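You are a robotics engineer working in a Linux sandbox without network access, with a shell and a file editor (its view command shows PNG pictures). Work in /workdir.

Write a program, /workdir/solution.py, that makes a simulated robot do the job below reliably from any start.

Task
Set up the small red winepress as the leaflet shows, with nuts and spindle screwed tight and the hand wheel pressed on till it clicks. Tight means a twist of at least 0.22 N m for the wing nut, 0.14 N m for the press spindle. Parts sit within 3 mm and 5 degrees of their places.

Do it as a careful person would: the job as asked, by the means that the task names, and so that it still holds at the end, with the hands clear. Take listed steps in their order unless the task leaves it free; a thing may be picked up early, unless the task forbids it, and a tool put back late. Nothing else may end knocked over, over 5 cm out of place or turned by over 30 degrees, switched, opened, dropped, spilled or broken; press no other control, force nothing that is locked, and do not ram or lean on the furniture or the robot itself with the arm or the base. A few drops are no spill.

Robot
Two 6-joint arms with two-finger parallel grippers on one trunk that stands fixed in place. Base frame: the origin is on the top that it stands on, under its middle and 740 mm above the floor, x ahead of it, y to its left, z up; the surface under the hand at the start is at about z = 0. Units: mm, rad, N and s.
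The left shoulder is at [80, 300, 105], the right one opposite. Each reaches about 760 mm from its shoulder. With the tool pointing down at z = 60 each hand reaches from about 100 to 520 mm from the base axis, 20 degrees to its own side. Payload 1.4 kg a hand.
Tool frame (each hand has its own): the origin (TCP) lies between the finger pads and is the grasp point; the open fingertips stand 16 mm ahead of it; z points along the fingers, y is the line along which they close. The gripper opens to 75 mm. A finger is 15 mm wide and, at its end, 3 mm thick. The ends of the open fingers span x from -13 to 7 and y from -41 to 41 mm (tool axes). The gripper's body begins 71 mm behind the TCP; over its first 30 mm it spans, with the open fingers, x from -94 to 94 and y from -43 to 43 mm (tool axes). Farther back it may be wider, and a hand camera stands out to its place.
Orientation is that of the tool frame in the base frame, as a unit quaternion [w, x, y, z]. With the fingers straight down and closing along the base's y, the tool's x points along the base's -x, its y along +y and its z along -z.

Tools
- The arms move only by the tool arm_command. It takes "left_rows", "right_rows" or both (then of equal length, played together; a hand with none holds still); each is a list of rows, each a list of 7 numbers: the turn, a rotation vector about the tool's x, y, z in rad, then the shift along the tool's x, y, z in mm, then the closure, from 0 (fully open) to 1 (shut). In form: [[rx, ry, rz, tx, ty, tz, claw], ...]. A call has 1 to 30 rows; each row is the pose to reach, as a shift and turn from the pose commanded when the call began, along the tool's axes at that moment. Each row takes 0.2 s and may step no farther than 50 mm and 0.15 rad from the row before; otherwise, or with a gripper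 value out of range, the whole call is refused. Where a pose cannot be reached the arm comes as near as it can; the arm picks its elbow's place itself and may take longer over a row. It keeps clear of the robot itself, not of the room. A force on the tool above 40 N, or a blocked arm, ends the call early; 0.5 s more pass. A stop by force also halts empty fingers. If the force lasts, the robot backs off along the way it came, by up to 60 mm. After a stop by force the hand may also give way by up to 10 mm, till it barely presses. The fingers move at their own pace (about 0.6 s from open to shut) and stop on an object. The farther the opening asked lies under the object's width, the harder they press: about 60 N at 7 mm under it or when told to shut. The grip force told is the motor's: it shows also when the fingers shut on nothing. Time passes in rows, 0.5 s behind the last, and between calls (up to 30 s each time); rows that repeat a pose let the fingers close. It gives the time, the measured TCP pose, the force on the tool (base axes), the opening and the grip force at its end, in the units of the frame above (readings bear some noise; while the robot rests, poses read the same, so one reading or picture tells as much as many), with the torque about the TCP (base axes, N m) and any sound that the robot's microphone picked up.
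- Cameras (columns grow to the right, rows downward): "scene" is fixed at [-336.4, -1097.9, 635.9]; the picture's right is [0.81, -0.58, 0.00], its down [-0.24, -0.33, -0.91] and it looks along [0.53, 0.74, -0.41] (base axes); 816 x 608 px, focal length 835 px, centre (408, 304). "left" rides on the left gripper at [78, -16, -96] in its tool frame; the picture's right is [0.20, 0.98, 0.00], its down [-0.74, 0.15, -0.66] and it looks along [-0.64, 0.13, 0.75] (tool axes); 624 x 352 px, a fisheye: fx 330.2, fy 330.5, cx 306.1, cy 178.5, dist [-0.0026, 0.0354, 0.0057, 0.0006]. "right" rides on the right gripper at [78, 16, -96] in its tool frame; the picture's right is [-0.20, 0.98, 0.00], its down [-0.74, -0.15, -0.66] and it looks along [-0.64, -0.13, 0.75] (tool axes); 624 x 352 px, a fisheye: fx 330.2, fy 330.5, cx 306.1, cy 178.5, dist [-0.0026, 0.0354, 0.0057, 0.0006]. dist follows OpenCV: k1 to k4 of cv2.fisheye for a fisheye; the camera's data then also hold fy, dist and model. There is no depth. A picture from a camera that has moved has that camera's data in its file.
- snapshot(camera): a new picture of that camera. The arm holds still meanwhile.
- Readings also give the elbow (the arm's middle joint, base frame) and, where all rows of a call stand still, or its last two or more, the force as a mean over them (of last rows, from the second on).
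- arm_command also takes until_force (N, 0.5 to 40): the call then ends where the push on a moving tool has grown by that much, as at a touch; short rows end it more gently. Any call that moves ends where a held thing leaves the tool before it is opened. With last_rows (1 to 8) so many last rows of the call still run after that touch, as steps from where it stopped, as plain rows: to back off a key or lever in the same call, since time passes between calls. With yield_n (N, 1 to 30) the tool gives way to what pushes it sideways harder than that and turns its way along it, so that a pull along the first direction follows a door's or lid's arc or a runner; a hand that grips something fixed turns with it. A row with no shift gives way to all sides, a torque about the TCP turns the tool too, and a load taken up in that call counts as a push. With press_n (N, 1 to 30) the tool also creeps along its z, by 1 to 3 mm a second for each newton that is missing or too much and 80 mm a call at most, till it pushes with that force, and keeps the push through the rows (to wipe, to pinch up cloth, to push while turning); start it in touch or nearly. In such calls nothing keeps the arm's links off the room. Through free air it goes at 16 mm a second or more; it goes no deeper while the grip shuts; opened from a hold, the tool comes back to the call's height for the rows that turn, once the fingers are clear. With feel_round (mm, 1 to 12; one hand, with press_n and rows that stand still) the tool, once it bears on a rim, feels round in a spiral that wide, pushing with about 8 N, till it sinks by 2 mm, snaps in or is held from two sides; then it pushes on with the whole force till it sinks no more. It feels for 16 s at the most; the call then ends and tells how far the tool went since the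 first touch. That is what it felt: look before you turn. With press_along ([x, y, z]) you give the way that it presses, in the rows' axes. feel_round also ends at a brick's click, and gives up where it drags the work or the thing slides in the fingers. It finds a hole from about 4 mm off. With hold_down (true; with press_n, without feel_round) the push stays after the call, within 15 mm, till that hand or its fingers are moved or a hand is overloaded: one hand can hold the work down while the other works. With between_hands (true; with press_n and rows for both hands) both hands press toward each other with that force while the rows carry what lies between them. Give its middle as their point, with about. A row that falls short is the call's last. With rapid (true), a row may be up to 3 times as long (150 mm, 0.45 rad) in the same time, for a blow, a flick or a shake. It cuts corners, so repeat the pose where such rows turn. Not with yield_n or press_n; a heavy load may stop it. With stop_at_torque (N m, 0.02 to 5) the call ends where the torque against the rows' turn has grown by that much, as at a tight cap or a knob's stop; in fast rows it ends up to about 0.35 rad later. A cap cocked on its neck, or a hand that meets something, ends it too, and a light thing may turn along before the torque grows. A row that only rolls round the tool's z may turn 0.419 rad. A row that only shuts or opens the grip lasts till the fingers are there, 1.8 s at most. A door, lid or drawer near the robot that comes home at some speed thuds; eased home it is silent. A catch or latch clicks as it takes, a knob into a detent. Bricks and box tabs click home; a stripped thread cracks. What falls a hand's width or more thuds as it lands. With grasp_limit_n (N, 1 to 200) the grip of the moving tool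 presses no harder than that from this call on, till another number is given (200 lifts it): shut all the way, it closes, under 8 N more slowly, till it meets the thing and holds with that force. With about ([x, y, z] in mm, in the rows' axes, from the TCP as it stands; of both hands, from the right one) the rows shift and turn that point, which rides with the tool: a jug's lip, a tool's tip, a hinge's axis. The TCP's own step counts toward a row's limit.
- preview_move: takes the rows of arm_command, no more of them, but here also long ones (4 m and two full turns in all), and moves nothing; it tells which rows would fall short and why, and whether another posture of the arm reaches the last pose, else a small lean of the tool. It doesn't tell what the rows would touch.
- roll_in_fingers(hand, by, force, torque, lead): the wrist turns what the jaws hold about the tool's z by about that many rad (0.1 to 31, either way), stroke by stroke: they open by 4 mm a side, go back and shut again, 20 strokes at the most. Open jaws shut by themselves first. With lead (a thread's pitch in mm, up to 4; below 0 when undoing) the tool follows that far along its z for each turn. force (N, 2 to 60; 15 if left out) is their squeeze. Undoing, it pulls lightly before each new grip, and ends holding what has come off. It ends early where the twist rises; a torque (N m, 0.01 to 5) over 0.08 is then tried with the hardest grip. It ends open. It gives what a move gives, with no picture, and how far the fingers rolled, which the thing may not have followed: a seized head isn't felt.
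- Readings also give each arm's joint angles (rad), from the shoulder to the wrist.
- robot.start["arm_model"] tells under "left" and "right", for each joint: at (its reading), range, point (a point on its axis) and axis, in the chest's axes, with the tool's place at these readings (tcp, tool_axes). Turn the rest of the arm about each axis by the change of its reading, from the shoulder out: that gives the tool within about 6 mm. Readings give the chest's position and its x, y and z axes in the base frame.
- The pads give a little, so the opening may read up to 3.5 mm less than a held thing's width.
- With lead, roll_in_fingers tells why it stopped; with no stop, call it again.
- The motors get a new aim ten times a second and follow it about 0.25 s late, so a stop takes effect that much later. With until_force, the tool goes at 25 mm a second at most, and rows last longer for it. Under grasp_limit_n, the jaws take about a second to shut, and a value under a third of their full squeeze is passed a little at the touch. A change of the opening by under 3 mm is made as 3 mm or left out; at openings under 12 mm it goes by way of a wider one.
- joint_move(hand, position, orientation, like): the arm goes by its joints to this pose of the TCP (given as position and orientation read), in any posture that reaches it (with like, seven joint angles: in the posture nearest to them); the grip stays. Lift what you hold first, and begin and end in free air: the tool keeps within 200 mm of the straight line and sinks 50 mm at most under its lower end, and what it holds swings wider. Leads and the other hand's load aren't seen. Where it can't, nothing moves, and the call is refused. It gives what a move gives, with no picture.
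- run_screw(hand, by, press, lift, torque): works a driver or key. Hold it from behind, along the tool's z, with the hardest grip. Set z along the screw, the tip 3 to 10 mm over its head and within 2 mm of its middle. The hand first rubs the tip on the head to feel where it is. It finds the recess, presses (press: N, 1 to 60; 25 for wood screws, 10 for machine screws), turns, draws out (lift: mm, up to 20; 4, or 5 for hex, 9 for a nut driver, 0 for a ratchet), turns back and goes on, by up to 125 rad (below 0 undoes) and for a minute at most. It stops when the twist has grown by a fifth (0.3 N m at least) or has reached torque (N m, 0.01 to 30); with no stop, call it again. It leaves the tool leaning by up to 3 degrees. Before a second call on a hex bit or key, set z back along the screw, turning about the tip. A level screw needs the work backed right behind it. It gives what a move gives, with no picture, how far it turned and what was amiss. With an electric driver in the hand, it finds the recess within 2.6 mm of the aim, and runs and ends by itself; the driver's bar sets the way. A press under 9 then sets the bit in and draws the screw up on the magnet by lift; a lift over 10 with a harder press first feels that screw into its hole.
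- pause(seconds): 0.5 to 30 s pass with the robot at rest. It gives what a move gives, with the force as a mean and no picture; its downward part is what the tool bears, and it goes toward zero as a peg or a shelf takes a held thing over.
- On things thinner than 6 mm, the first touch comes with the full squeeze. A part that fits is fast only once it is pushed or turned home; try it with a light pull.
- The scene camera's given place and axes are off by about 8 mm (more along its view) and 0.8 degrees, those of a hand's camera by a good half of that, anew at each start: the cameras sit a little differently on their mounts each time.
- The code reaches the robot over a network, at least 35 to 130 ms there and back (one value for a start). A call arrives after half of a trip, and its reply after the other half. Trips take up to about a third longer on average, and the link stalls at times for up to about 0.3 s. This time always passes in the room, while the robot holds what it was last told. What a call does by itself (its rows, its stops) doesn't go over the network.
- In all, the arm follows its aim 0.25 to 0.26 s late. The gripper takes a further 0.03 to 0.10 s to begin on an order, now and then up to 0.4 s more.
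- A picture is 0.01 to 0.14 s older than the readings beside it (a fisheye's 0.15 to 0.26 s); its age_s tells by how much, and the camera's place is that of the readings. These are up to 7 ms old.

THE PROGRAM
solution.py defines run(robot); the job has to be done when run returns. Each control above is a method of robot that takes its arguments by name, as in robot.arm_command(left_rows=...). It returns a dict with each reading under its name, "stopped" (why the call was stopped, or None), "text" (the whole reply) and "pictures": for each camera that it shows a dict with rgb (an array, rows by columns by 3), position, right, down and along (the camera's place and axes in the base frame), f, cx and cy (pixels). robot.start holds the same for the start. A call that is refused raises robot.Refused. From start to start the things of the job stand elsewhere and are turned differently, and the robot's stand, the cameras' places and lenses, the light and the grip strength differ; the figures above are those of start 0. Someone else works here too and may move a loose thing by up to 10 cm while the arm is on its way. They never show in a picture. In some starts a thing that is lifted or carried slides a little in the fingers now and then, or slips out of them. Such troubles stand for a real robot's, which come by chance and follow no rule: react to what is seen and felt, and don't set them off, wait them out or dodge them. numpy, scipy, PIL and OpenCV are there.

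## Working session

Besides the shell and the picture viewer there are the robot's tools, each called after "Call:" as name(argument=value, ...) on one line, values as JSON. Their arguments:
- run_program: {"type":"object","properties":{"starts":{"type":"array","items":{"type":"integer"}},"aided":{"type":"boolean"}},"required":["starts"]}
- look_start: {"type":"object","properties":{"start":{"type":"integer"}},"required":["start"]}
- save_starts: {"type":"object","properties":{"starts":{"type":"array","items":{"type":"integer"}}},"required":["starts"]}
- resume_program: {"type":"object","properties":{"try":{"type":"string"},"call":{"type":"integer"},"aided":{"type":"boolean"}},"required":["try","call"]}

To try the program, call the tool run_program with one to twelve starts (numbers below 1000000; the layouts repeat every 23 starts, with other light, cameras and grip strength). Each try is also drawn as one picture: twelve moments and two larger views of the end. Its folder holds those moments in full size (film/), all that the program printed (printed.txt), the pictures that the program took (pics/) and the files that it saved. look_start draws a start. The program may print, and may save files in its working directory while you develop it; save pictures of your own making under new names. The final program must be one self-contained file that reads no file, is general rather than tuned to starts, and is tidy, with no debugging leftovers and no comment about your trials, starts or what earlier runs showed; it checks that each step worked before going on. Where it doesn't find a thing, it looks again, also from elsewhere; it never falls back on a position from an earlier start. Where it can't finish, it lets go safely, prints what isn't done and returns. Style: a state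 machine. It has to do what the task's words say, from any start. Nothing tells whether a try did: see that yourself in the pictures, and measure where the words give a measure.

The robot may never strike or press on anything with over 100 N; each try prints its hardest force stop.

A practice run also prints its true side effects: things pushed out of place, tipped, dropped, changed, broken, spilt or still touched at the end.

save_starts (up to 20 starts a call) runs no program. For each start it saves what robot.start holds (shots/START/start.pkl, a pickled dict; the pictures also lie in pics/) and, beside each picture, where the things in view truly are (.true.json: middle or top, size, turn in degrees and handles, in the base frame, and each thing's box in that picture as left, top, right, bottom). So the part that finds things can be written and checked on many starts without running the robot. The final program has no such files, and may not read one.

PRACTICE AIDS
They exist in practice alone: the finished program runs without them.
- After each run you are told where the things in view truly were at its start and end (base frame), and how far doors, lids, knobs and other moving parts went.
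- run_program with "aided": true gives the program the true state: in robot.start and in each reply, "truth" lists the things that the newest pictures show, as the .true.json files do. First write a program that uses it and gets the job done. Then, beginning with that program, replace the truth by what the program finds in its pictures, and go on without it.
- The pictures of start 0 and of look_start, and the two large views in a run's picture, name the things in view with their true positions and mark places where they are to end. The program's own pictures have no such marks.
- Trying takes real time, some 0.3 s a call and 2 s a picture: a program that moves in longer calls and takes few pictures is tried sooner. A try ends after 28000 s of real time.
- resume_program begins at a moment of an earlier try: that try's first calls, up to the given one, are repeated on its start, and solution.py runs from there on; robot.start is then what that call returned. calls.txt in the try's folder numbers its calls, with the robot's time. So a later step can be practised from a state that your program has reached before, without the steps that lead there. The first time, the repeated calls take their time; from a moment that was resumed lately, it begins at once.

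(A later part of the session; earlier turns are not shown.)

```bash
cd /workdir && cat src/10_geometry.py src/30_belief.py src/75_paths.py
```

```text
import enum
import functools
import itertools
import types
import typing

import cv2
import numpy as np
from scipy.sparse.csgraph import dijkstra
from scipy.spatial.transform import Rotation

# ---------------------------------------------------------------------------
# Rigid motions (4 x 4 matrices in mm; most functions also take stacks of them)
# ---------------------------------------------------------------------------

UP = np.array([0.0, 0.0, 1.0])
DEG = np.pi / 180
inv = np.linalg.inv


def norm(v):
    return np.linalg.norm(v, axis=-1)


def unit(v):
    return v / (norm(v)[..., None] + 1e-12)


def shift(x=0.0, y=0.0, z=0.0):
    x, y, z = np.broadcast_arrays(x, y, z)
    T = np.tile(np.eye(4), x.shape + (1, 1))
    T[..., 0, 3], T[..., 1, 3], T[..., 2, 3] = x, y, z
    return T


def turn(axis, angle):
    angle = np.asarray(angle, float)
    i, j = (axis + 1) % 3, (axis + 2) % 3
    T = np.tile(np.eye(4), angle.shape + (1, 1))
    T[..., i, i] = T[..., j, j] = np.cos(angle)
    T[..., j, i], T[..., i, j] = np.sin(angle), -np.sin(angle)
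    return T


def motion(v):
    """The motion of a six-vector: shift, then rotation vector."""
    v = np.asarray(v, float)
    T = shift(v[..., 0], v[..., 1], v[..., 2])
    R = Rotation.from_rotvec(np.array(v[..., 3:]).reshape(-1, 3)).as_matrix()
    T[..., :3, :3] = R.reshape(v.shape[:-1] + (3, 3))
    return T


def six_vector(T):
    w = Rotation.from_matrix(T[..., :3, :3].reshape(-1, 3, 3)).as_rotvec()
    return np.concatenate([T[..., :3, 3], w.reshape(T.shape[:-2] + (3,))], -1)


def apply(T, points):
    points = np.asarray(points)
    origin = T[..., None, :3, 3] if points.ndim > 1 else T[..., :3, 3]
    return points @ np.swapaxes(T[..., :3, :3], -1, -2) + origin


def adjoint(T):
    """Carries a small motion (a six-vector) from T's frame into its parent's."""
    R = T[:3, :3]
    return np.block([[R, np.cross(T[:3, 3], R.T).T], [np.zeros((3, 3)), R]])


def about(point, T):
    """The motion T, carried out about a point."""
    return shift(*point) @ T @ shift(*-np.asarray(point, float))


def between(A, B, part):
    """Poses on the straight way from A to B."""
    return A @ motion(np.multiply.outer(part, six_vector(inv(A) @ B)))


def heading(v):
    return np.arctan2(v[..., 1], v[..., 0])


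def angle_between(a, b):
    return np.arccos(np.clip((unit(a) * unit(b)).sum(-1), -1, 1))


def wrap(angle, period=2 * np.pi):
    return (angle + period / 2) % period - period / 2


def lattice(*axes):
    return np.stack(np.meshgrid(*axes, indexing="ij"), -1).reshape(-1, len(axes))


def span(reach, step):
    n = int(round(reach / step))
    return np.arange(-n, n + 1) * float(step)


# ---------------------------------------------------------------------------
# Kinematics. `side` is +1 for the left arm and -1 for the right one.
# ---------------------------------------------------------------------------

JOINT_AXIS = (2, 1, 1, 1, 0, 2)
JOINT_LOW = np.array([-2.5, -1.535, 0.36, -1.535, -1.45, -2.059])
JOINT_HIGH = np.array([2.5, 2.059, 3.054, 1.535, 1.45, 2.059])
TCP_OFFSET = np.array([44.0, 0.0, 166.3])
LINK_MASSES = ((1, (0, 0, 132), 1.4), (2, (-55, 0, 125), 1.0), (3, (0, 0, 50), 0.45),
               (4, (0, 0, 0), 0.4), (5, (10, 0, 70), 0.8))


def links(q, side):
    """The frames of the six joints and of the tool."""
    q = np.asarray(q, float)
    steps = ((60, 300 * side, 0), (20, 0, 105), (0, 0, 264), (-60, 0, 245), (0, 0, 74), (0, 0, 0))
    frames, T = [], np.eye(4)
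    for j, step in enumerate(steps):
        T = T @ shift(*step) @ turn(JOINT_AXIS[j], q[..., j])
        frames.append(T)
    return frames + [T @ shift(*TCP_OFFSET)]


def forward(q, side):
    return links(q, side)[-1]


def inverse(T, side):
    """Joint angles for a tool pose; out of reach, they break the elbow's limit."""
    R = T[..., :3, :3]
    wrist = T[..., :3, 3] - R @ TCP_OFFSET - [60, 300 * side, 105]
    q1 = heading(wrist)
    A = turn(2, -q1)[..., :3, :3] @ R
    q5 = -np.arcsin(np.clip(A[..., 1, 2], -1, 1))
    q6 = np.arctan2(A[..., 1, 0], A[..., 1, 1])
    pitch = np.arctan2(A[..., 0, 2], A[..., 2, 2])
    r = norm(wrist[..., :2]) - 20 - 74 * np.sin(pitch)
    z = wrist[..., 2] - 74 * np.cos(pitch)
    upper, fore = 264.0, np.hypot(245, 60)
    bend = np.arccos(np.clip((r * r + z * z - upper ** 2 - fore ** 2) / (2 * upper * fore), -1, 1))
    q2 = np.arctan2(r, z) - np.arctan2(fore * np.sin(bend), upper + fore * np.cos(bend))
    q3 = bend + np.arctan2(60, 245)
    return np.stack([q1, q2, q3, wrap(pitch - q2 - q3), q5, q6], -1)


def joint_room(q):
    return np.minimum(q - JOINT_LOW, JOINT_HIGH - q).min(-1)


def jacobian(frames, point):
    """Rows per joint: the speed of a point on the tool, and the rate of turning."""
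    axes = np.stack([frames[j][..., :3, JOINT_AXIS[j]] for j in range(6)], -2)
    levers = np.stack([point - frames[j][..., :3, 3] for j in range(6)], -2)
    return np.concatenate([np.cross(axes, levers), axes], -1)


def gravity_torque(q):
    frames, torque = links(q, 0), np.zeros(np.shape(q))
    for link, centre, mass in LINK_MASSES:
        rise = jacobian(frames, apply(frames[link], centre))[..., :link + 1, 2]
        torque[..., :link + 1] -= 9.81e-3 * mass * rise
    return torque
# ---------------------------------------------------------------------------
# What is known about the arms and the things: one Gaussian over a tree of frames
# ---------------------------------------------------------------------------

class Unknown:
    """A pose or a list of numbers that the belief estimates."""

    def __init__(self, value, at):
        self.value, self.at = value, at


class Belief:
    def __init__(self):
        self.unknowns = []
        self.cov = np.zeros((0, 0))

    def add(self, value, spread):
        size = len(self.cov)
        self.unknowns.append(Unknown(value, slice(size, size + len(spread))))
        self.cov = np.pad(self.cov, (0, len(spread)))
        self.reset(self.unknowns[-1], value, spread)
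        return self.unknowns[-1]

    def drop_after(self, count):
        del self.unknowns[count:]
        size = self.unknowns[-1].at.stop
        self.cov = self.cov[:size, :size]

    def reset(self, unknown, value, spread):
        unknown.value = value
        self.cov[unknown.at] = self.cov[:, unknown.at] = 0
        self.loosen(unknown, spread)

    def loosen(self, unknown, spread):
        """Adds doubt: standard deviations, or a matrix whose columns are independent errors."""
        root = np.diag(spread) if np.ndim(spread) == 1 else spread
        self.cov[unknown.at, unknown.at] += root @ root.T

    def fade(self, unknown, kept, spread):
        """Lets a list of numbers drift back toward zero with the given spread."""
        unknown.value = unknown.value * kept
        self.cov[unknown.at] *= kept
        self.cov[:, unknown.at] *= kept
        self.loosen(unknown, np.sqrt(1 - kept ** 2) * spread)

    def save(self):
        return [unknown.value for unknown in self.unknowns], self.cov.copy()

    def restore(self, saved):
        for unknown, value in zip(self.unknowns, saved[0]):
            unknown.value = value
        self.cov = saved[1].copy()

    def update(self, rounds):
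        """Iterated Kalman update. Each round lists (Jacobian, information, gradient) terms."""
        before, size = self.save()[0], len(self.cov)
        change, cov = np.zeros(size), self.cov
        for terms in rounds:
            information, gradient = np.zeros((size, size)), np.zeros(size)
            for G, H, g in terms:
                used = np.flatnonzero(G.any(0))
                information[np.ix_(used, used)] += G[:, used].T @ H @ G[:, used]
                gradient += g @ G
            cov = np.linalg.solve(np.eye(size) + self.cov @ information, self.cov)
            change = cov @ (gradient + information @ change)
            for unknown, value in zip(self.unknowns, before):
                step = change[unknown.at]
                unknown.value = value + step if value.ndim == 1 else value @ motion(step)
        self.cov = (cov + cov.T) / 2


class Frame:
    """A frame whose pose in its parent frame is estimated."""

    def __init__(self, belief, parent, local):
        self.belief, self.parent, self.local = belief, parent, local

    @property
    def pose(self):
        return self.parent.pose @ self.local.value if self.parent else self.local.value

    def jacobian(self):
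        """How the frame moves in the world with each number of the belief."""
        G = self.parent.jacobian() if self.parent else np.zeros((6, len(self.belief.cov)))
        G[:, self.local.at] += adjoint(self.pose)
        return G

    def relative(self, other):
        """This frame as the other sees it, and the Jacobian of that in its own axes."""
        pose = self.pose
        return inv(other.pose) @ pose, adjoint(inv(pose)) @ (self.jacobian() - other.jacobian())


class Tool(Frame):
    """The true tool frame: joint readings plus their offsets, flex under gravity and slack."""

    def __init__(self, base, side, errors, slack, q):
        super().__init__(base.belief, base, None)
        self.side, self.errors, self.slack, self.q = side, errors, slack, q

    def joint_error(self, q):
        offset, flex = self.errors.value.reshape(2, 6)
        return offset + flex * gravity_torque(q) + self.slack.value

    def frames(self, q):
        return self.parent.pose @ np.array(links(q + self.joint_error(q), self.side))

    def pose_at(self, q):
        return self.parent.pose @ forward(q + self.joint_error(q), self.side)

    def joints_for(self, pose):
        """The joint readings at which the tool truly has this pose."""
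        true = inverse(inv(self.parent.pose) @ pose, self.side)
        return true - self.joint_error(true - self.joint_error(true))

    @property
    def pose(self):
        return self.pose_at(self.q)

    def jacobian(self):
        columns = jacobian(self.frames(self.q), np.zeros(3)).T
        G = self.parent.jacobian()
        G[:, self.errors.at] = np.c_[columns, columns * gravity_torque(self.q)]
        G[:, self.slack.at] = columns
        return G


class Thing(Frame):
    """A part, lying on the table, seated on another part or held by a tool."""

    def __init__(self, belief, kind):
        super().__init__(belief, None, belief.add(np.eye(4), np.zeros(6)))
        self.kind, self.shape = kind, SHAPES[kind]
        self.found = self.seated = False
        self.missed_at = []

    @property
    def known(self):
        return self.found and getattr(self.parent, "known", True)

    @property
    def middle(self):
        return apply(self.pose, self.shape.middle)

    def errors(self, spread, frame):
        """Errors along and about a frame's axes (else the world's, through the middle) in the thing's own."""
        return adjoint(inv(self.pose) @ (shift(*self.middle) if frame is None else frame)) * spread

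    def put(self, pose, spread, parent=None, frame=None):
        self.parent, self.found = parent, True
        self.local.value = inv(parent.pose) @ pose if parent else pose
        self.belief.reset(self.local, self.local.value, self.errors(spread, frame))

    def loosen(self, spread, frame=None):
        self.belief.loosen(self.local, self.errors(spread, frame))
# ---------------------------------------------------------------------------
# Paths that keep clear of the table, the things and the robot itself
# ---------------------------------------------------------------------------

WIDE = 28.0
HIGH = np.array([0, -0.35, 1.25, 1.3, 0, 0])
SMALL_SHIFTS = shift(*(9 * unit(lattice((-1, 0, 1), (-1, 0, 1), (0, 1))[np.arange(18) != 8] * 1.0)).T)
SMALL_TURNS = np.concatenate([shift(z=3) @ turn(axis, [-0.08, 0.08]) for axis in range(3)])


def hand_balls(side, opening):
    finger = FINGER_BALLS + [0, opening / 2, 0, 0]
    return np.r_[finger, finger * [1, -1, 1, 1], HAND_BALLS, [CAMERA_BALL * [1, side, 1, 1]]]


def joint_line(a, b):
    return np.linspace(a, b, int(np.abs((b - a) * [2, 2, 2, 1, 1, 0.6]).max() / 0.08) + 2)[1:]


class Pilot:
    """Moves one arm through the scene."""

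    def __init__(self, scene, arm):
        self.scene, self.arm = scene, arm
        self.other = next(other for other in scene.arms if other is not arm)
        self.random = np.random.default_rng(0)

    def room(self, q, opening, but=(), grasping=False):
        """The least free space round the arm, and what it carries, in each posture."""
        arm, scene = self.arm, self.scene
        hand = hand_balls(arm.side, opening)
        if arm.held and not grasping:
            hand = np.r_[hand, np.c_[apply(arm.held.local.value, arm.held.shape.skin), np.zeros(150)]]
        frames = arm.tool.frames(q)
        groups = [(6, hand), (3, LINK_BALLS[3]), (2, LINK_BALLS[2]), (1, LINK_BALLS[1])]
        points = np.concatenate([apply(frames[link], balls[:, :3]) for link, balls in groups], 1)
        radii = np.concatenate([balls[:, 3] for _, balls in groups])
        above = points[..., 2] - radii
        if grasping:
            above[:, radii < 1] *= 6
        free = np.minimum(above - scene.bench.height(points), scene.distance(points, 80, (*but, arm.held)) - radii)
        coarse = np.flatnonzero((radii[:-3] > 5) | (np.arange(len(radii) - 3) % 5 == 0))
        robot = STAND.distance(points[:, coarse])
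        robot[:, :-5] = np.minimum(robot[:, :-5], UPPER_ARM.distance(apply(inv(frames[1]), points[:, coarse[:-5]])))
        if not grasping:
            robot = np.minimum(robot, self.room_from_other(points[:, coarse]))
        return np.minimum(free.min(1), (robot - radii[coarse]).min(1)).clip(None, WIDE)

    def room_from_other(self, points):
        frames = self.other.tool.frames(self.other.q)
        groups = [*LINK_BALLS.items(), (6, np.array([(0, 0, -20, 60), (-44, 0, -90, 75), (70, 0, -100, 40)]))]
        centres = np.concatenate([apply(frames[link], balls[:, :3]) for link, balls in groups])
        return (norm(points[..., None, :] - centres) - np.concatenate([balls[:, 3] for _, balls in groups])).min(-1)

    def way_out(self, q):
        """Small steps that lead from a posture up and away into wide free space."""
        tool, opening = self.arm.tool, self.arm.opening
        path, room = [q], self.room(q[None], opening)[0]
        while room < WIDE and len(path) < 25:
            pose = tool.pose_at(path[-1])
            moves = np.r_[SMALL_SHIFTS, about(pose[:3, 3], SMALL_TURNS)]
            options = within_limits(tool.joints_for(moves @ pose), 0.03)
            rooms = self.room(options, opening)
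            rises = tool.pose_at(options)[:, 2, 3] - pose[2, 3]
            best = np.argmax(rooms + 0.25 * rises - 3 * norm(options - path[-1]))
            path.append(options[best])
            room = rooms[best]

    def bridge(self, start, goal):
        """The shortest free path over random raised postures; legs are checked as they are needed."""
        opening = self.arm.opening
        needed = min(WIDE - 6, self.room(np.array([start, goal]), opening).min() - 2)
        for scatter in (0.1, 0.25, 0.4):
            nodes = start + self.random.uniform(-0.1, 1.1, (80, 1)) * (goal - start)
            nodes[:, 1:4] += self.random.uniform(0, 1.1, (80, 1)) * (HIGH - nodes)[:, 1:4]
            nodes = within_limits(nodes + self.random.normal(0, scatter, nodes.shape), 0.05)
            nodes = np.r_[[start, goal], nodes[self.room(nodes, opening) >= WIDE]]
            lengths = norm((nodes[:, None] - nodes) * [2, 2, 2, 1, 1, 0.6]) + 0.2
            free = set()
            for _ in range(80):
                _, before = dijkstra(lengths, indices=1, return_predecessors=True)
                stops = [0]
                while before[stops[-1]] >= 0:
                    stops.append(before[stops[-1]])
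                legs = list(zip(stops, stops[1:]))
                for i, j in [leg for leg in legs if leg not in free]:
                    if self.room(joint_line(nodes[i], nodes[j]), opening).min() < needed:
                        lengths[i, j] = lengths[j, i] = 0
                        break
                    free.add((i, j))
                else:
                    if legs:
                        return np.concatenate([joint_line(nodes[i], nodes[j]) for i, j in legs])
                    break
        raise Trouble(f"the {self.arm.hand} arm finds no free path")

    def run(self, path):
        self.arm.follow(path, np.clip(1.3 * self.room(path, self.arm.opening), 8, 36))

    def withdraw(self):
        path = self.way_out(self.arm.q)
        if len(path) > 1:
            self.run(path[1:])

    def travel(self, goal):
        """Goes to a posture, by the shortest way if that is no tighter than its ends."""
        arm = self.arm
        goal = within_limits(goal, 0.02)
        if self.room(arm.q[None], arm.opening)[0] < 4:
            self.withdraw()
        path = joint_line(arm.q, goal)
        rooms = self.room(np.r_[[arm.q], path], arm.opening)
        if rooms.min() < min(rooms[0], rooms[-1]) - 1 or (rooms < WIDE - 6).sum() > 5:
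            out, back = self.way_out(arm.q), self.way_out(goal)[::-1]
            path = np.r_[out[1:], self.bridge(out[-1], back[0]), back[1:]]
        self.run(path)

    def viewpoint(self, point, distance, pitch, unlike=()):
        """A free posture whose camera sees a point from about `pitch` above, unlike the given directions."""
        arm = self.arm
        azimuth, down, roll, extra = lattice(span(180, 20)[1:], pitch + span(15, 15), span(180, 20)[1:], (0, 60, 140)).T
        sights = shift(*point) @ turn(2, azimuth * DEG) @ turn(1, (90 + down) * DEG) @ shift(z=-distance - extra)
        q = arm.tool.joints_for(sights @ turn(2, roll * DEG) @ turn(0, -0.27) @ inv(arm.eye.local.value))
        cost = 0.3 * norm(q - arm.q) + np.abs(down - pitch) / 30 + extra / 50
        for direction in unlike:
            cost += 3 * np.abs(sights[:, :3, 2] @ direction) ** 2
        order = [k for k in np.argsort(cost) if joint_room(q[k]) > 0.08]
        for chosen in np.array_split(np.array(order[:300], int), 10) if len(order) >= 10 else ():
            lines = np.linspace(sights[chosen, :3, 3], point + 45 * -sights[chosen, :3, 2], 14, axis=1)
            clear = np.minimum(self.scene.distance(lines, 10, [self.other.held]), self.room_from_other(lines) + 35)
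            good = chosen[(clear.min(1) > 3) & (self.room(q[chosen], arm.opening) > WIDE - 6)]
            if len(good):
                return q[good[0]]

    def park(self):
        if np.abs(self.arm.q - mirrored(PARK, self.arm.side)).max() > 0.1:
            self.travel(mirrored(PARK, self.arm.side))
```

```bash
cd /workdir && cat src/20_shapes.py src/50_search.py
```

```text
# ---------------------------------------------------------------------------
# Shapes of the parts and of the gripper
# ---------------------------------------------------------------------------

def polygon(radius, z, corners, at=(0, 0)):
    """A level regular polygon. Up to eight corners, the radius is that of its flats."""
    a = (np.arange(corners) + 0.5) * 2 * np.pi / corners
    r = radius / np.cos(np.pi / corners) if corners <= 8 else radius
    return np.c_[at[0] + r * np.cos(a), at[1] + r * np.sin(a), np.full(corners, float(z))]


def rectangle(a, b, z, at=(0, 0)):
    return np.array([(a, b, z), (-a, b, z), (-a, -b, z), (a, -b, z)], float) + [*at, 0]


class Shape:
    """A rigid body: triangles that hide things, edges that show, solids to keep clear of."""

    def __init__(self):
        self.triangles = np.zeros((0, 3, 3))
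        self.ends = np.zeros((0, 2, 3))
        self.normals = np.zeros((0, 2, 3))
        self.sharp = np.zeros(0, bool)
        self.solids = []

    def middle(self):
        return (self.ends.min((0, 1)) + self.ends.max((0, 1))) / 2

    def radius(self):
        return norm(self.ends - self.middle).max()

    def skin(self):
        """Points spread evenly over the surface."""
        a, b, c = np.swapaxes(self.triangles, 0, 1)
        areas = np.cumsum(norm(np.cross(b - a, c - a)))
        faces = np.searchsorted(areas, (np.arange(150) + 0.5) / 150 * areas[-1])
        return np.einsum("pk,pkd->pd", np.random.default_rng(0).dirichlet([1, 1, 1], 150), self.triangles[faces])

    def add_edges(self, a, b, n1, n2, sharp):
        self.ends = np.r_[self.ends, np.stack([a, b], 1)]
        self.normals = np.r_[self.normals, np.stack([n1 + 0 * a, n2 + 0 * a], 1)]
        self.sharp = np.r_[self.sharp, sharp | np.zeros(len(a), bool)]

    def loft(self, rings, closed=False, T=np.eye(4), unseen=()):
        """Skins a stack of rings; the last joins the first if closed, else both get a lid."""
        rings = apply(T, np.array(rings, float))
        if closed:
            low, high = rings, np.roll(rings, -1, 0)
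        else:
            first, last = (0 * ring + ring.mean(0) for ring in rings[[0, -1]])
            low, high = np.r_[[first], rings], np.r_[rings, [last]]
        low_next, high_next = np.roll(low, -1, 1), np.roll(high, -1, 1)
        normals = unit(np.cross(high_next - low, high - low_next))
        faces = np.r_[np.stack([low, low_next, high_next], 2), np.stack([low, high_next, high], 2)]
        faces = faces.reshape(-1, 3, 3)
        areas = norm(np.cross(faces[:, 1] - faces[:, 0], faces[:, 2] - faces[:, 0]))
        self.triangles = np.r_[self.triangles, faces[areas > 1e-6]]
        for k, ring in enumerate(rings):
            n1, n2 = normals[[k - 1, k] if closed else [k, k + 1]]
            if k not in unseen:
                self.add_edges(ring, np.roll(ring, -1, 0), n1, n2, (n1 * n2).sum(1) < 0.85)
        for a, b, n1 in zip(low, high, normals):
            n2 = np.roll(n1, 1, 0)
            if np.ptp(n1, axis=0).max() > 0.05:
                self.add_edges(a, b, n1, n2, (n1 * n2).sum(1) < 0.85)
        return self

    def lathe(self, profile, corners=24, at=(0, 0), closed=False, unseen=()):
        self.loft([polygon(r, z, corners, at) for r, z in profile], closed, unseen=unseen)
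        return self

    def box(self, a, b, z0, z1, at=(0, 0), T=np.eye(4)):
        self.loft([rectangle(a, b, z0, at), rectangle(a, b, z1, at)], T=T)
        return self.brick(a, b, z0, z1, at, T)

    def mark(self, ring, T=np.eye(4)):
        """A line on a face that looks up, such as the rim of a hole."""
        ring = apply(T, ring)
        self.add_edges(ring, np.roll(ring, -1, 0), T[:3, 2], T[:3, 2], True)
        return self

    def brick(self, a, b, z0, z1, at=(0, 0), T=np.eye(4)):
        self.solids.append((inv(T @ shift(*at, (z0 + z1) / 2)), np.array([a, b, (z1 - z0) / 2]), None))
        return self

    def tube(self, r0, r1, z0, z1, at=(0, 0)):
        r0 = r0 or -r1
        half = np.array([r1 - r0, z1 - z0]) / 2
        self.solids.append((inv(shift(*at, (z0 + z1) / 2)), half, (r0 + r1) / 2))
        return self

    def distance(self, points):
        """Signed distance of points, in the shape's frame, from its solids."""
        nearest = np.inf
        for into, half, radius in self.solids:
            p = points @ into[:3, :3].T + into[:3, 3]
            if radius is not None:
                p = np.stack([np.hypot(p[..., 0], p[..., 1]) - radius, p[..., 2]], -1)
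            out = np.abs(p) - half
            nearest = np.minimum(nearest, norm(np.maximum(out, 0)) + np.minimum(out.max(-1), 0))
        return nearest


POST_Y, SHOULDER_Z, STUD_TOP = 90.0, 166.3, 192.0
TRAY_FLOOR, PLATE_TOP, BOARD_TOP, WEB_TOP = 56.0, 60.0, 6.0, 9.0
BEAKER_SPOT, SPOT_TOP = (-90.0, -90.0), 7.0
SLOT_RADIUS, RING_HEIGHT, STAVE_LENGTH = 47.4, 22.0, 90.0
HOOP_SKIRT, YOKE_HEIGHT, PLUNGER_HEIGHT, PARCEL_HEIGHT = 13.0, 14.0, 66.0, 36.0
SHANK_LENGTH, HEX_TOP, PEG_TOP = 48.1, 64.2, 78.0
LEAFLET_LEAN = turn(1, -60 * DEG)
RACK_PLACES = [shift(x, y, 6.0) for x in (-64.5, -21.5, 21.5, 64.5) for y in (-29.25, 29.25)]


def make_press():
    press = Shape().lathe([(78, 52), (78, 66), (74, 66), (74, TRAY_FLOOR)], 48)
    press.lathe([(37.4, TRAY_FLOOR), (37.4, PLATE_TOP)], 8)
    press.tube(0, 78, 0, TRAY_FLOOR).tube(74, 78, 52, 66).box(15, 103, 33, 48)
    for y in (-POST_Y, POST_Y):
        press.lathe([(7.4, 48), (7.4, SHOULDER_Z), (4, SHOULDER_Z), (4, STUD_TOP)], 20, (0, y))
        press.tube(0, 7.4, 48, SHOULDER_Z, (0, y)).tube(0, 4, SHOULDER_Z, STUD_TOP, (0, y))
    press.box(15, 8.6, 51, 63, (93, 0), turn(2, -135 * DEG))
    press.box(96.6, 115.6, 0, BOARD_TOP, (-27, -8))
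    for radius in (28.5, 30.5):
        press.mark(polygon(radius, BOARD_TOP, 32, BEAKER_SPOT))
    return press


def make_ring():
    ring = Shape().lathe([(56.6, 0), (56.6, RING_HEIGHT), (38, RING_HEIGHT), (38, 0)], 8, closed=True)
    for k in range(8):
        ring.mark(rectangle(6.3, 13.3, RING_HEIGHT, (SLOT_RADIUS, 0)), turn(2, k * np.pi / 4))
    return ring.tube(39, 59, 0, RING_HEIGHT)


def make_hoop():
    profile = [(57.9, 0), (57.9, 17), (42.9, 17), (42.9, HOOP_SKIRT), (54.5, HOOP_SKIRT), (54.5, 0)]
    return Shape().lathe(profile, 8, closed=True, unseen=(3, 4, 5)).tube(44, 60, 0, 17)


def make_yoke():
    yoke = Shape().box(104.7, 13.9, 0, YOKE_HEIGHT).mark(polygon(7.9, YOKE_HEIGHT, 16))
    for x in (-POST_Y, POST_Y):
        yoke.mark(polygon(4.9, YOKE_HEIGHT, 16, (x, 0)))
    return yoke


def make_nut():
    nut = Shape().lathe([(8.4, 0), (8.4, 11.1), (4.2, 11.1), (4.2, 0)], 20, closed=True)
    wing = np.array([(7.3, 3), (18.8, 8.4), (18.8, 21.8), (12, 21.8), (7.3, 11.6)])
    for angle in (0, np.pi):
        faces = [np.c_[wing, np.full(5, side)] for side in (-1.8, 1.8)]
        nut.loft(faces, T=turn(2, angle) @ turn(0, np.pi / 2))
    return nut.tube(0, 8.4, 0, 11.1).brick(18.8, 1.8, 7, 21.8)


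def make_spindle():
    spindle = Shape().lathe([(6.9, 0), (6.9, SHANK_LENGTH)], 20).tube(0, 7, 0, PEG_TOP)
    spindle.lathe([(13, SHANK_LENGTH), (13, HEX_TOP)], 6).tube(0, 14, SHANK_LENGTH, HEX_TOP)
    return spindle.lathe([(4, HEX_TOP), (4, PEG_TOP - 1)], 20)


def make_wheel():
    profile = [(29, 2), (29, 12), (25, 14), (23, WEB_TOP), (11, WEB_TOP), (9, 14), (5.3, 14), (5.3, 0)]
    return Shape().lathe(profile, 32, closed=True, unseen=(7,)).tube(0, 29, 0, 13)


def make_rack(stave_places=()):
    rack = Shape().box(85.9, 54, 0, 25.7)
    for place in stave_places:
        rack.box(6, 13, 20, STAVE_LENGTH, T=place)
    return rack


SHAPES = {
    "press": make_press(),
    "ring": make_ring(),
    "hoop": make_hoop(),
    "yoke": make_yoke(),
    "nut": make_nut(),
    "spindle": make_spindle(),
    "wheel": make_wheel(),
    "stave": Shape().loft([rectangle(3.6, 10.6, 0), rectangle(6, 13, 2.4), rectangle(6, 13, STAVE_LENGTH)])
                    .brick(6, 13, 0, STAVE_LENGTH),
    "beaker": Shape().lathe([(25.5, 0), (27.1, 40), (24, 40), (22, 4)], 32, unseen=(3,)).tube(0, 26.5, 0, 40),
    "parcel": Shape().lathe([(25.4, 0), (29.1, 7.6), (29.2, 28.4), (25.4, PARCEL_HEIGHT)])
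                     .tube(0, 29, 0, PARCEL_HEIGHT),
    "plunger": Shape().lathe([(36.8, 0), (36.8, 10.3), (13.9, 10.3), (13.9, PLUNGER_HEIGHT)], 32)
                      .tube(0, 36.8, 0, 10.3).tube(0, 13.9, 0, PLUNGER_HEIGHT),
    "block": Shape().box(26.8, 26.8, 0, 34).mark(polygon(8, 34, 16)),
    "rack": make_rack(),
    "leaflet": Shape().box(168, 211, -3, 0, (168, 0), LEAFLET_LEAN).brick(168, 211, -40, 0, (168, 0), LEAFLET_LEAN),
}

FINGER_SECTIONS = ((-71, -65, -8, 4.5, 25), (-60, -65, 7, 5, 25), (-51, -64.8, 6.5, 3.35, 24.4),
                   (-10.5, -28.8, 6.5, 0.8, 7.6), (16, -5.1, 6.5, -0.1, 2.9))


def make_finger(side, sections, grown=0.0):
    """Sections along the tool's z give the finger's back, front, inner and outer faces."""
    rings = np.array([[(front + grown, outer + grown, z), (0.6 * back if z < 16 else back, outer + grown, z),
                       (back - grown, inner - grown, z), (front + grown, inner - grown, z)]
                      for z, back, front, inner, outer in sections], float) * [1, side, 1]
    rings[-1, :, 2] += grown
    return Shape().loft(rings[:, ::side], unseen=(0,))


FINGERS = {side: make_finger(side, FINGER_SECTIONS[2:]) for side in (1, -1)}
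THICK_FINGERS = {side: make_finger(side, FINGER_SECTIONS, 1.5) for side in (1, -1)}
GRIPPER_BODY = Shape().box(45, 70, -100, -62, (-36, 0))


def gripper_triangles(opening):
    fingers = [THICK_FINGERS[side].triangles + [0, side * opening / 2, 0] for side in (1, -1)]
    return np.concatenate([GRIPPER_BODY.triangles, *fingers])


def make_finger_balls():
    """Balls (x, y, z, radius) on the faces of the finger on the +y side, with the gripper shut."""
    sections = np.array(FINGER_SECTIONS)
    balls = []
    for z in (16, 10, 3, -4, -11, -20, -30, -40, -51, -61, -70):
        _, _, front, inner, outer = (np.interp(z, sections[:, 0], column) for column in sections.T)
        back = np.interp(z, (-68, -10.5, 16), (-94, -28.8, -5))
        for x in np.linspace(back, front, int((front - back) / 11) + 2):
            balls += [(x, y, z, max(0, -z) / 30) for y in (inner, outer)]
    return np.array(balls)


FINGER_BALLS = make_finger_balls()
HAND_BALLS = np.array([(x, y, -80, 17) for x in (-76, -44, -12) for y in (-30, 0, 30)]
                      + [(-44, 0, z, 38) for z in (-110, -140, -170)] + [(20, 0, -118, 14), (50, 0, -108, 14)])
CAMERA_BALL = np.array([82, -16, -101, 23])
LINK_BALLS = {1: np.array([(0, 0, z, 48) for z in (130, 200, 264)]),
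              2: np.array([(-30, 0, 25, 48)] + [(-60, 0, z, 36) for z in (70, 115, 160, 205)]),
              3: np.array([(0, 0, 0, 48), (-30, 0, 40, 42), (-58, 0, 74, 42)])}
UPPER_ARM = Shape().tube(0, 57, -40, 280)
STAND = Shape().tube(0, 52, 0, 800)
for base_y in (-300, 300):
    STAND.tube(0, 58, 0, 150, (60, base_y)).brick(38, 102, 0, 10, (50, base_y))
# ---------------------------------------------------------------------------
# Finding the table and the things on it
# ---------------------------------------------------------------------------

AREA = np.array([[20.0, -760.0], [780.0, 860.0]])
CELL = 2.0
LYING = turn(0, np.pi / 2)
LYING_NUT = shift(z=8.4) @ LYING @ shift(z=-11)
TIPPED_NUT = shift(z=7.2) @ turn(0, 122 * DEG) @ shift(z=-11)

# The ways in which a thing can rest on the table, the usual one first, each with the turn after which
# it looks the same.
RESTS = {
    "press": [(np.eye(4), 2 * np.pi)],
    "ring": [(np.eye(4), np.pi / 4)],
    "hoop": [(np.eye(4), np.pi / 4)],
    "yoke": [(np.eye(4), np.pi)],
    "rack": [(np.eye(4), 2 * np.pi)],
    "block": [(np.eye(4), np.pi / 2)],
    "beaker": [(np.eye(4), 0)],
    "parcel": [(np.eye(4), 0)],
    "plunger": [(np.eye(4), 0)],
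    "wheel": [(np.eye(4), 0)],
    "nut": [(LYING_NUT, 2 * np.pi), (np.eye(4), np.pi), (TIPPED_NUT, 2 * np.pi),
            (LYING_NUT @ turn(2, 20 * DEG), 2 * np.pi), (LYING_NUT @ turn(2, -20 * DEG), 2 * np.pi)],
    "spindle": [(shift(z=11.5) @ turn(0, 83 * DEG) @ shift(z=-39), 2 * np.pi)],
    "stave": [(np.eye(4), np.pi), (shift(z=6) @ turn(1, np.pi / 2) @ shift(z=-45), 2 * np.pi),
              (shift(z=13) @ LYING @ shift(z=-45), 2 * np.pi)],
}

# The ways to lay a thing down, the best first. A nut that is laid with its wings level rolls over.
STEADY_RESTS = RESTS | {"nut": RESTS["nut"][1:]}

# Redness, yellowness and brightness against the table's wood, and how much they vary.
RED, BLACK, OAK = (0.8, -0.3, -0.5), (-0.29, -0.5, -0.72), (0.12, 0.2, -0.35)
TINTS = {
    "press": ((0.25, -0.05, -0.5), (0.3, 0.2, 0.4)), "hoop": (RED, (0.35, 0.25, 0.4)), "yoke": (RED, (0.35, 0.25, 0.4)),
    "ring": (BLACK, (0.15, 0.2, 0.3)), "wheel": (BLACK, (0.15, 0.2, 0.3)),
    "rack": (OAK, (0.12, 0.2, 0.3)), "stave": (OAK, (0.12, 0.2, 0.3)), "plunger": (OAK, (0.12, 0.2, 0.3)),
    "block": ((-0.03, 0, 0), (0.1, 0.15, 0.2)), "parcel": ((-0.06, -0.03, 0.02), (0.08, 0.12, 0.12)),
    "beaker": ((-0.14, -0.24, -0.2), (0.12, 0.15, 0.2)), "nut": ((-0.03, 0.4, -0.1), (0.12, 0.18, 0.3)),
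    "spindle": ((-0.22, -0.42, -0.25), (0.1, 0.16, 0.3)),
}


def tint_misfit(kind, tint, channels=3):
    usual, spread = TINTS[kind]
    return (((tint - usual) / spread)[..., :channels] ** 2).sum(-1)


def level_grid(low, high, step):
    x, y = (np.arange(a, b, step) for a, b in zip(low, high))
    return np.stack(np.broadcast_arrays(x[:, None], y[None], 0.0), -1)


def table_plane(pictures):
    """The frame of the nearly level plane on which the pictures' textures agree best."""
    tile, heights = 10, span(40, 2)
    grid = level_grid((60, -700), (710, 800), 5)
    total, squares = np.zeros((2, len(heights)) + grid.shape[:2], np.float32)
    for picture in pictures:
        grey = np.float32(picture.rgb).sum(2)
        fine = cv2.GaussianBlur(grey, (0, 0), 1.0) - cv2.GaussianBlur(grey, (0, 0), 2.5)
        fine *= picture.open_pixels() / np.sqrt(cv2.GaussianBlur(fine ** 2, (0, 0), 5) + 9)
        into = inv(picture.eye.pose)
        under, level, over = (picture.project(apply(into, grid + z * UP)) for z in (-40, 0, 40))
        for k, u in enumerate(heights / 40):
            texture = sample(fine, level + u * (over - under) / 2 + u * u * ((over + under) / 2 - level))
            total[k] += texture
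            squares[k] += texture ** 2
    rows, columns = np.array(grid.shape[:2]) // tile
    match = (total ** 2 - squares).reshape(len(heights), rows, tile, columns, tile).mean((2, 4))
    match = np.arcsinh(match.reshape(len(heights), -1))
    middles = grid.reshape(rows, tile, columns, tile, 3).mean((1, 3)).reshape(-1, 3) - [350, 0, -1]
    plane = np.zeros(3)
    for steps in ((0.005, 0.003, 2), (0.001, 0.0006, 0.4)):
        planes = plane + lattice(span(12, 1), span(12, 1), span(12, 1)) * steps
        index = (planes @ middles.T - heights[0]) / 2
        scores = sum(np.interp(at, np.arange(len(heights)), m) for at, m in zip(index.T, match.T))
        plane = planes[scores.argmax()]
    return motion([350, 0, plane[2], plane[1], -plane[0], 0]) @ shift(x=-350)


def find_leaflet(points):
    """The pose of the leaning sheet on which the most features lie."""
    points = points[(points[:, 2] > 15) & (points[:, 0] < AREA[1, 0] - 40)]
    best, pose = 40, None
    for yaw in span(15, 0.5) * DEG:
        sheet = apply(inv(turn(2, yaw) @ LEAFLET_LEAN), points)
        for level in sheet[:40 * (len(sheet) // 40):len(sheet) // 40 or 1, 2]:
            across = np.sort(sheet[np.abs(sheet[:, 2] - level) < 2.5, 1])
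            ends = np.searchsorted(across, across + 410)
            first = (ends - np.arange(len(ends))).argmax()
            if ends[first] - first > best:
                best, middle = ends[first] - first, np.percentile(across[first:ends[first]], [0.5, 99.5]).mean()
                pose = turn(2, yaw) @ shift(level / LEAFLET_LEAN[0, 2], middle)
    return pose


class Bench:
    """The bare wood. Past its rim other things may stand, the taller the farther out."""

    def __init__(self, top):
        wood = np.uint8((np.abs(top.paint[..., :2]) < [0.15, 0.2]).all(-1))
        _, labels, stats, _ = cv2.connectedComponentsWithStats(cv2.morphologyEx(wood, cv2.MORPH_OPEN, np.ones((9, 9))))
        hull = cv2.convexHull(np.float32(top.grid[labels == 1 + stats[1:, cv2.CC_STAT_AREA].argmax(), :2]))
        corners = cv2.approxPolyDP(hull, 6, True)[:, 0]
        self.inward = unit(np.roll(corners, -1, 0) - corners)[:, ::-1] * [-1, 1]
        self.rim = (self.inward * corners).sum(1)
        self.gaps = CELL * cv2.distanceTransform(cv2.medianBlur(wood, 7), cv2.DIST_L2, 3)

    def bare(self, points):
        """How far points are from anything that isn't the colour of wood."""
        cells = ((points[..., :2] - AREA[0]) / CELL).astype(int).clip(0, np.array(self.gaps.shape) - 1)
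        return self.gaps[cells[..., 0], cells[..., 1]]

    def take_in(self, points):
        """Moves the rim out past points at which a part was found."""
        self.rim = np.minimum(self.rim, (points[:, :2] @ self.inward.T).min(0))

    def inset(self, points):
        return (points[..., :2] @ self.inward.T - self.rim).min(-1)

    def height(self, points):
        return np.clip(-0.6 * (self.inset(points) + 15), 0, 130)


class TopView:
    """The pictures laid onto level planes, on which level edges keep their true shape."""

    MARGIN = 90

    def __init__(self, pictures, area):
        self.pictures, self.low = pictures, area[0]
        self.grid = level_grid(*area, CELL)
        self.masks = [picture.open_pixels() for picture in pictures]
        self.slices, self.paint = {}, self.tints(10)

    def layers(self, z):
        """Per picture: the window of cells that it shows, their colours and their weights."""
        for picture, mask in zip(self.pictures, self.masks):
            eye = picture.eye.pose
            into = inv(eye)
            coarse = self.grid[::8, ::8] + z * UP
            quality = ((eye[2, 3] - z) / norm(coarse - eye[:3, 3])).clip(0, 1)
            cells = np.argwhere((sample(mask, picture.project(apply(into, coarse))) > 0) & (quality > 0.5))
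            if not len(cells):
                continue
            window = tuple(slice(max(0, 8 * a - 8), 8 * b + 9) for a, b in zip(cells.min(0), cells.max(0)))
            points = self.grid[window] + z * UP
            uv = picture.project(apply(into, points))
            steep = ((eye[2, 3] - z) / norm(points - eye[:3, 3]) - 0.5).clip(0, 1)
            blur = max(0.3, 0.35 * CELL * picture.focal[0] / max(eye[2, 3] - z, 60))
            colours = sample(cv2.GaussianBlur(picture.rgb, (0, 0), blur), uv)
            yield picture, window, colours, np.float32(2 * steep * sample(mask, uv))

    def edges(self, z):
        if z not in self.slices:
            total = np.zeros((8,) + self.grid.shape[:2], np.float32)
            weights = np.full(self.grid.shape[:2], 0.1, np.float32)
            for _, window, colours, weight in self.layers(z):
                gx, gy, noise = colour_gradients(colours)
                for k, edge in enumerate(edge_maps(gy, gx, noise)):
                    total[k][window] += weight * edge
                weights[window] += weight
            spread = [cv2.GaussianBlur(cv2.dilate(edge / weights, np.ones((2, 2))), (0, 0), 0.7) for edge in total]
            self.slices[z] = [np.pad(np.int8(100 * (edge - cv2.blur(edge, (15, 15)))), self.MARGIN)
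                              for edge in spread]
        return self.slices[z]

    def tints(self, z):
        """Each cell's tint against the wood; far from any tint where no picture shows the cell."""
        total = np.zeros(self.grid.shape[:2] + (4,), np.float32) + [0.01, 0.01, 0.01, 1e-3]
        for picture, window, colours, weight in self.layers(z):
            total[window] += np.dstack([picture.against_wood(tints(colours)) * weight[..., None], weight])
        return np.float32(total[..., :3] / total[..., 3:])

    def candidates(self, kind, shape, rest, period, allowed, count):
        """The poses at which the shape's outline from above and its colour fit best."""
        far = turn(0, np.pi) @ shift(z=-3000) @ rest
        points, tangents = outline(shape, far, 2 / 3000)
        chosen = np.linspace(0, len(points) - 1, min(len(points), 70)).astype(int)
        points, tangents = apply(rest, points[chosen]), tangents[chosen] @ rest[:3, :3].T
        levels = np.array([6, 11, 16, 22, 26, 33, 39, 48, 60, 66, 96, 167, 192])
        levels = levels[np.abs(points[:, 2:] - levels).argmin(1)]
        rows, columns = self.grid.shape[:2]
        skin = apply(rest, shape.skin[::8])
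        paint = np.exp(-tint_misfit(kind, self.paint, 2) / 2) * 20 * len(points) / len(skin)
        paint = np.pad(np.int16(paint), self.MARGIN)
        best, best_yaw = np.zeros((rows, columns), np.int16), np.zeros((rows, columns), np.float32)
        for yaw in np.linspace(0, period, int(period * norm(points[:, :2]).mean() / 2.5) + 2)[:-1]:
            score = np.zeros((rows, columns), np.int16)
            cells = np.rint(apply(turn(2, yaw), points)[:, :2] / CELL).astype(int) + self.MARGIN
            for (i, j), k, z in zip(cells, normal_index(apply(turn(2, yaw), tangents)), levels):
                score += self.edges(z)[k][i:i + rows, j:j + columns]
            for i, j in np.rint(apply(turn(2, yaw), skin)[:, :2] / CELL).astype(int) + self.MARGIN:
                score += paint[i:i + rows, j:j + columns]
            best_yaw[score > best] = yaw
            np.maximum(best, score, out=best)
        poses, best = [], best * allowed
        for _ in range(count):
            i, j = np.unravel_index(best.argmax(), best.shape)
            poses.append(shift(*self.grid[i, j] - [1, 1, 0]) @ turn(2, best_yaw[i, j]) @ rest)
            best[max(0, i - 6):i + 7, max(0, j - 6):j + 7] = 0
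        return poses


class Guess:
    """A shape at a pose on the table, fitted to pictures and judged by them."""

    def __init__(self, kind, shape, pose, pictures, screens):
        self.kind, self.shape, self.pose = kind, shape, pose
        views = [(picture, inv(picture.eye.pose)) for picture in pictures]
        for reach, blur in ((6, 2.5), (4, 1.2), (3, 0.8)):
            found = [(Edges(picture, shape, into @ self.pose, screens[picture], reach), into) for picture, into in views]
            found = [(edges, into) for edges, into in found if edges.share > 0.4 and edges.count > 8]
            found = sorted(found, key=lambda pair: -pair[0].count)[:5]
            views = [(edges.picture, into) for edges, into in found]
            for _ in range(3 if found else 0):
                self.slide(found, blur)
        self.support, self.tint = 0.0, np.zeros(3)
        if found:
            agreement = np.concatenate([edges.agreement(into @ self.pose, 0.8) for edges, into in found])
            self.support = agreement.sum() / (len(agreement) + 10)
            self.tint = np.median([self.tint_in(picture, into, screens[picture]) for picture, into in views], 0)

    @property
    def middle(self):
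        return apply(self.pose, self.shape.middle)

    @property
    def merit(self):
        return self.support - 0.02 * tint_misfit(self.kind, self.tint)

    def slide(self, found, blur):
        frame = shift(*self.middle)
        ways = adjoint(inv(self.pose) @ frame)[:, [0, 1, 5]]
        H, g = map(sum, zip(*(edges.pull(into @ self.pose, blur) for edges, into in found)))
        step = np.linalg.solve(ways.T @ H @ ways + np.diag([0.05, 0.05, 30]), ways.T @ g)
        self.pose = frame @ shift(*step[:2]) @ turn(2, step[2]) @ inv(frame) @ self.pose

    def tint_in(self, picture, into, screens):
        T = into @ self.pose
        skin, ground = apply(T, self.shape.skin), apply(into, polygon(self.shape.radius + 8, 0, 40, self.middle[:2]))
        own, around = (picture.tints_at(points[picture.shows(points, [apply(T, self.shape.triangles), *screens])])
                       for points in (skin, ground))
        if not len(own) or not len(around):
            return np.zeros(3)
        return np.r_[picture.against_wood(np.median(own, 0))[:2], np.median(own[:, 2]) - np.median(around[:, 2])]
```

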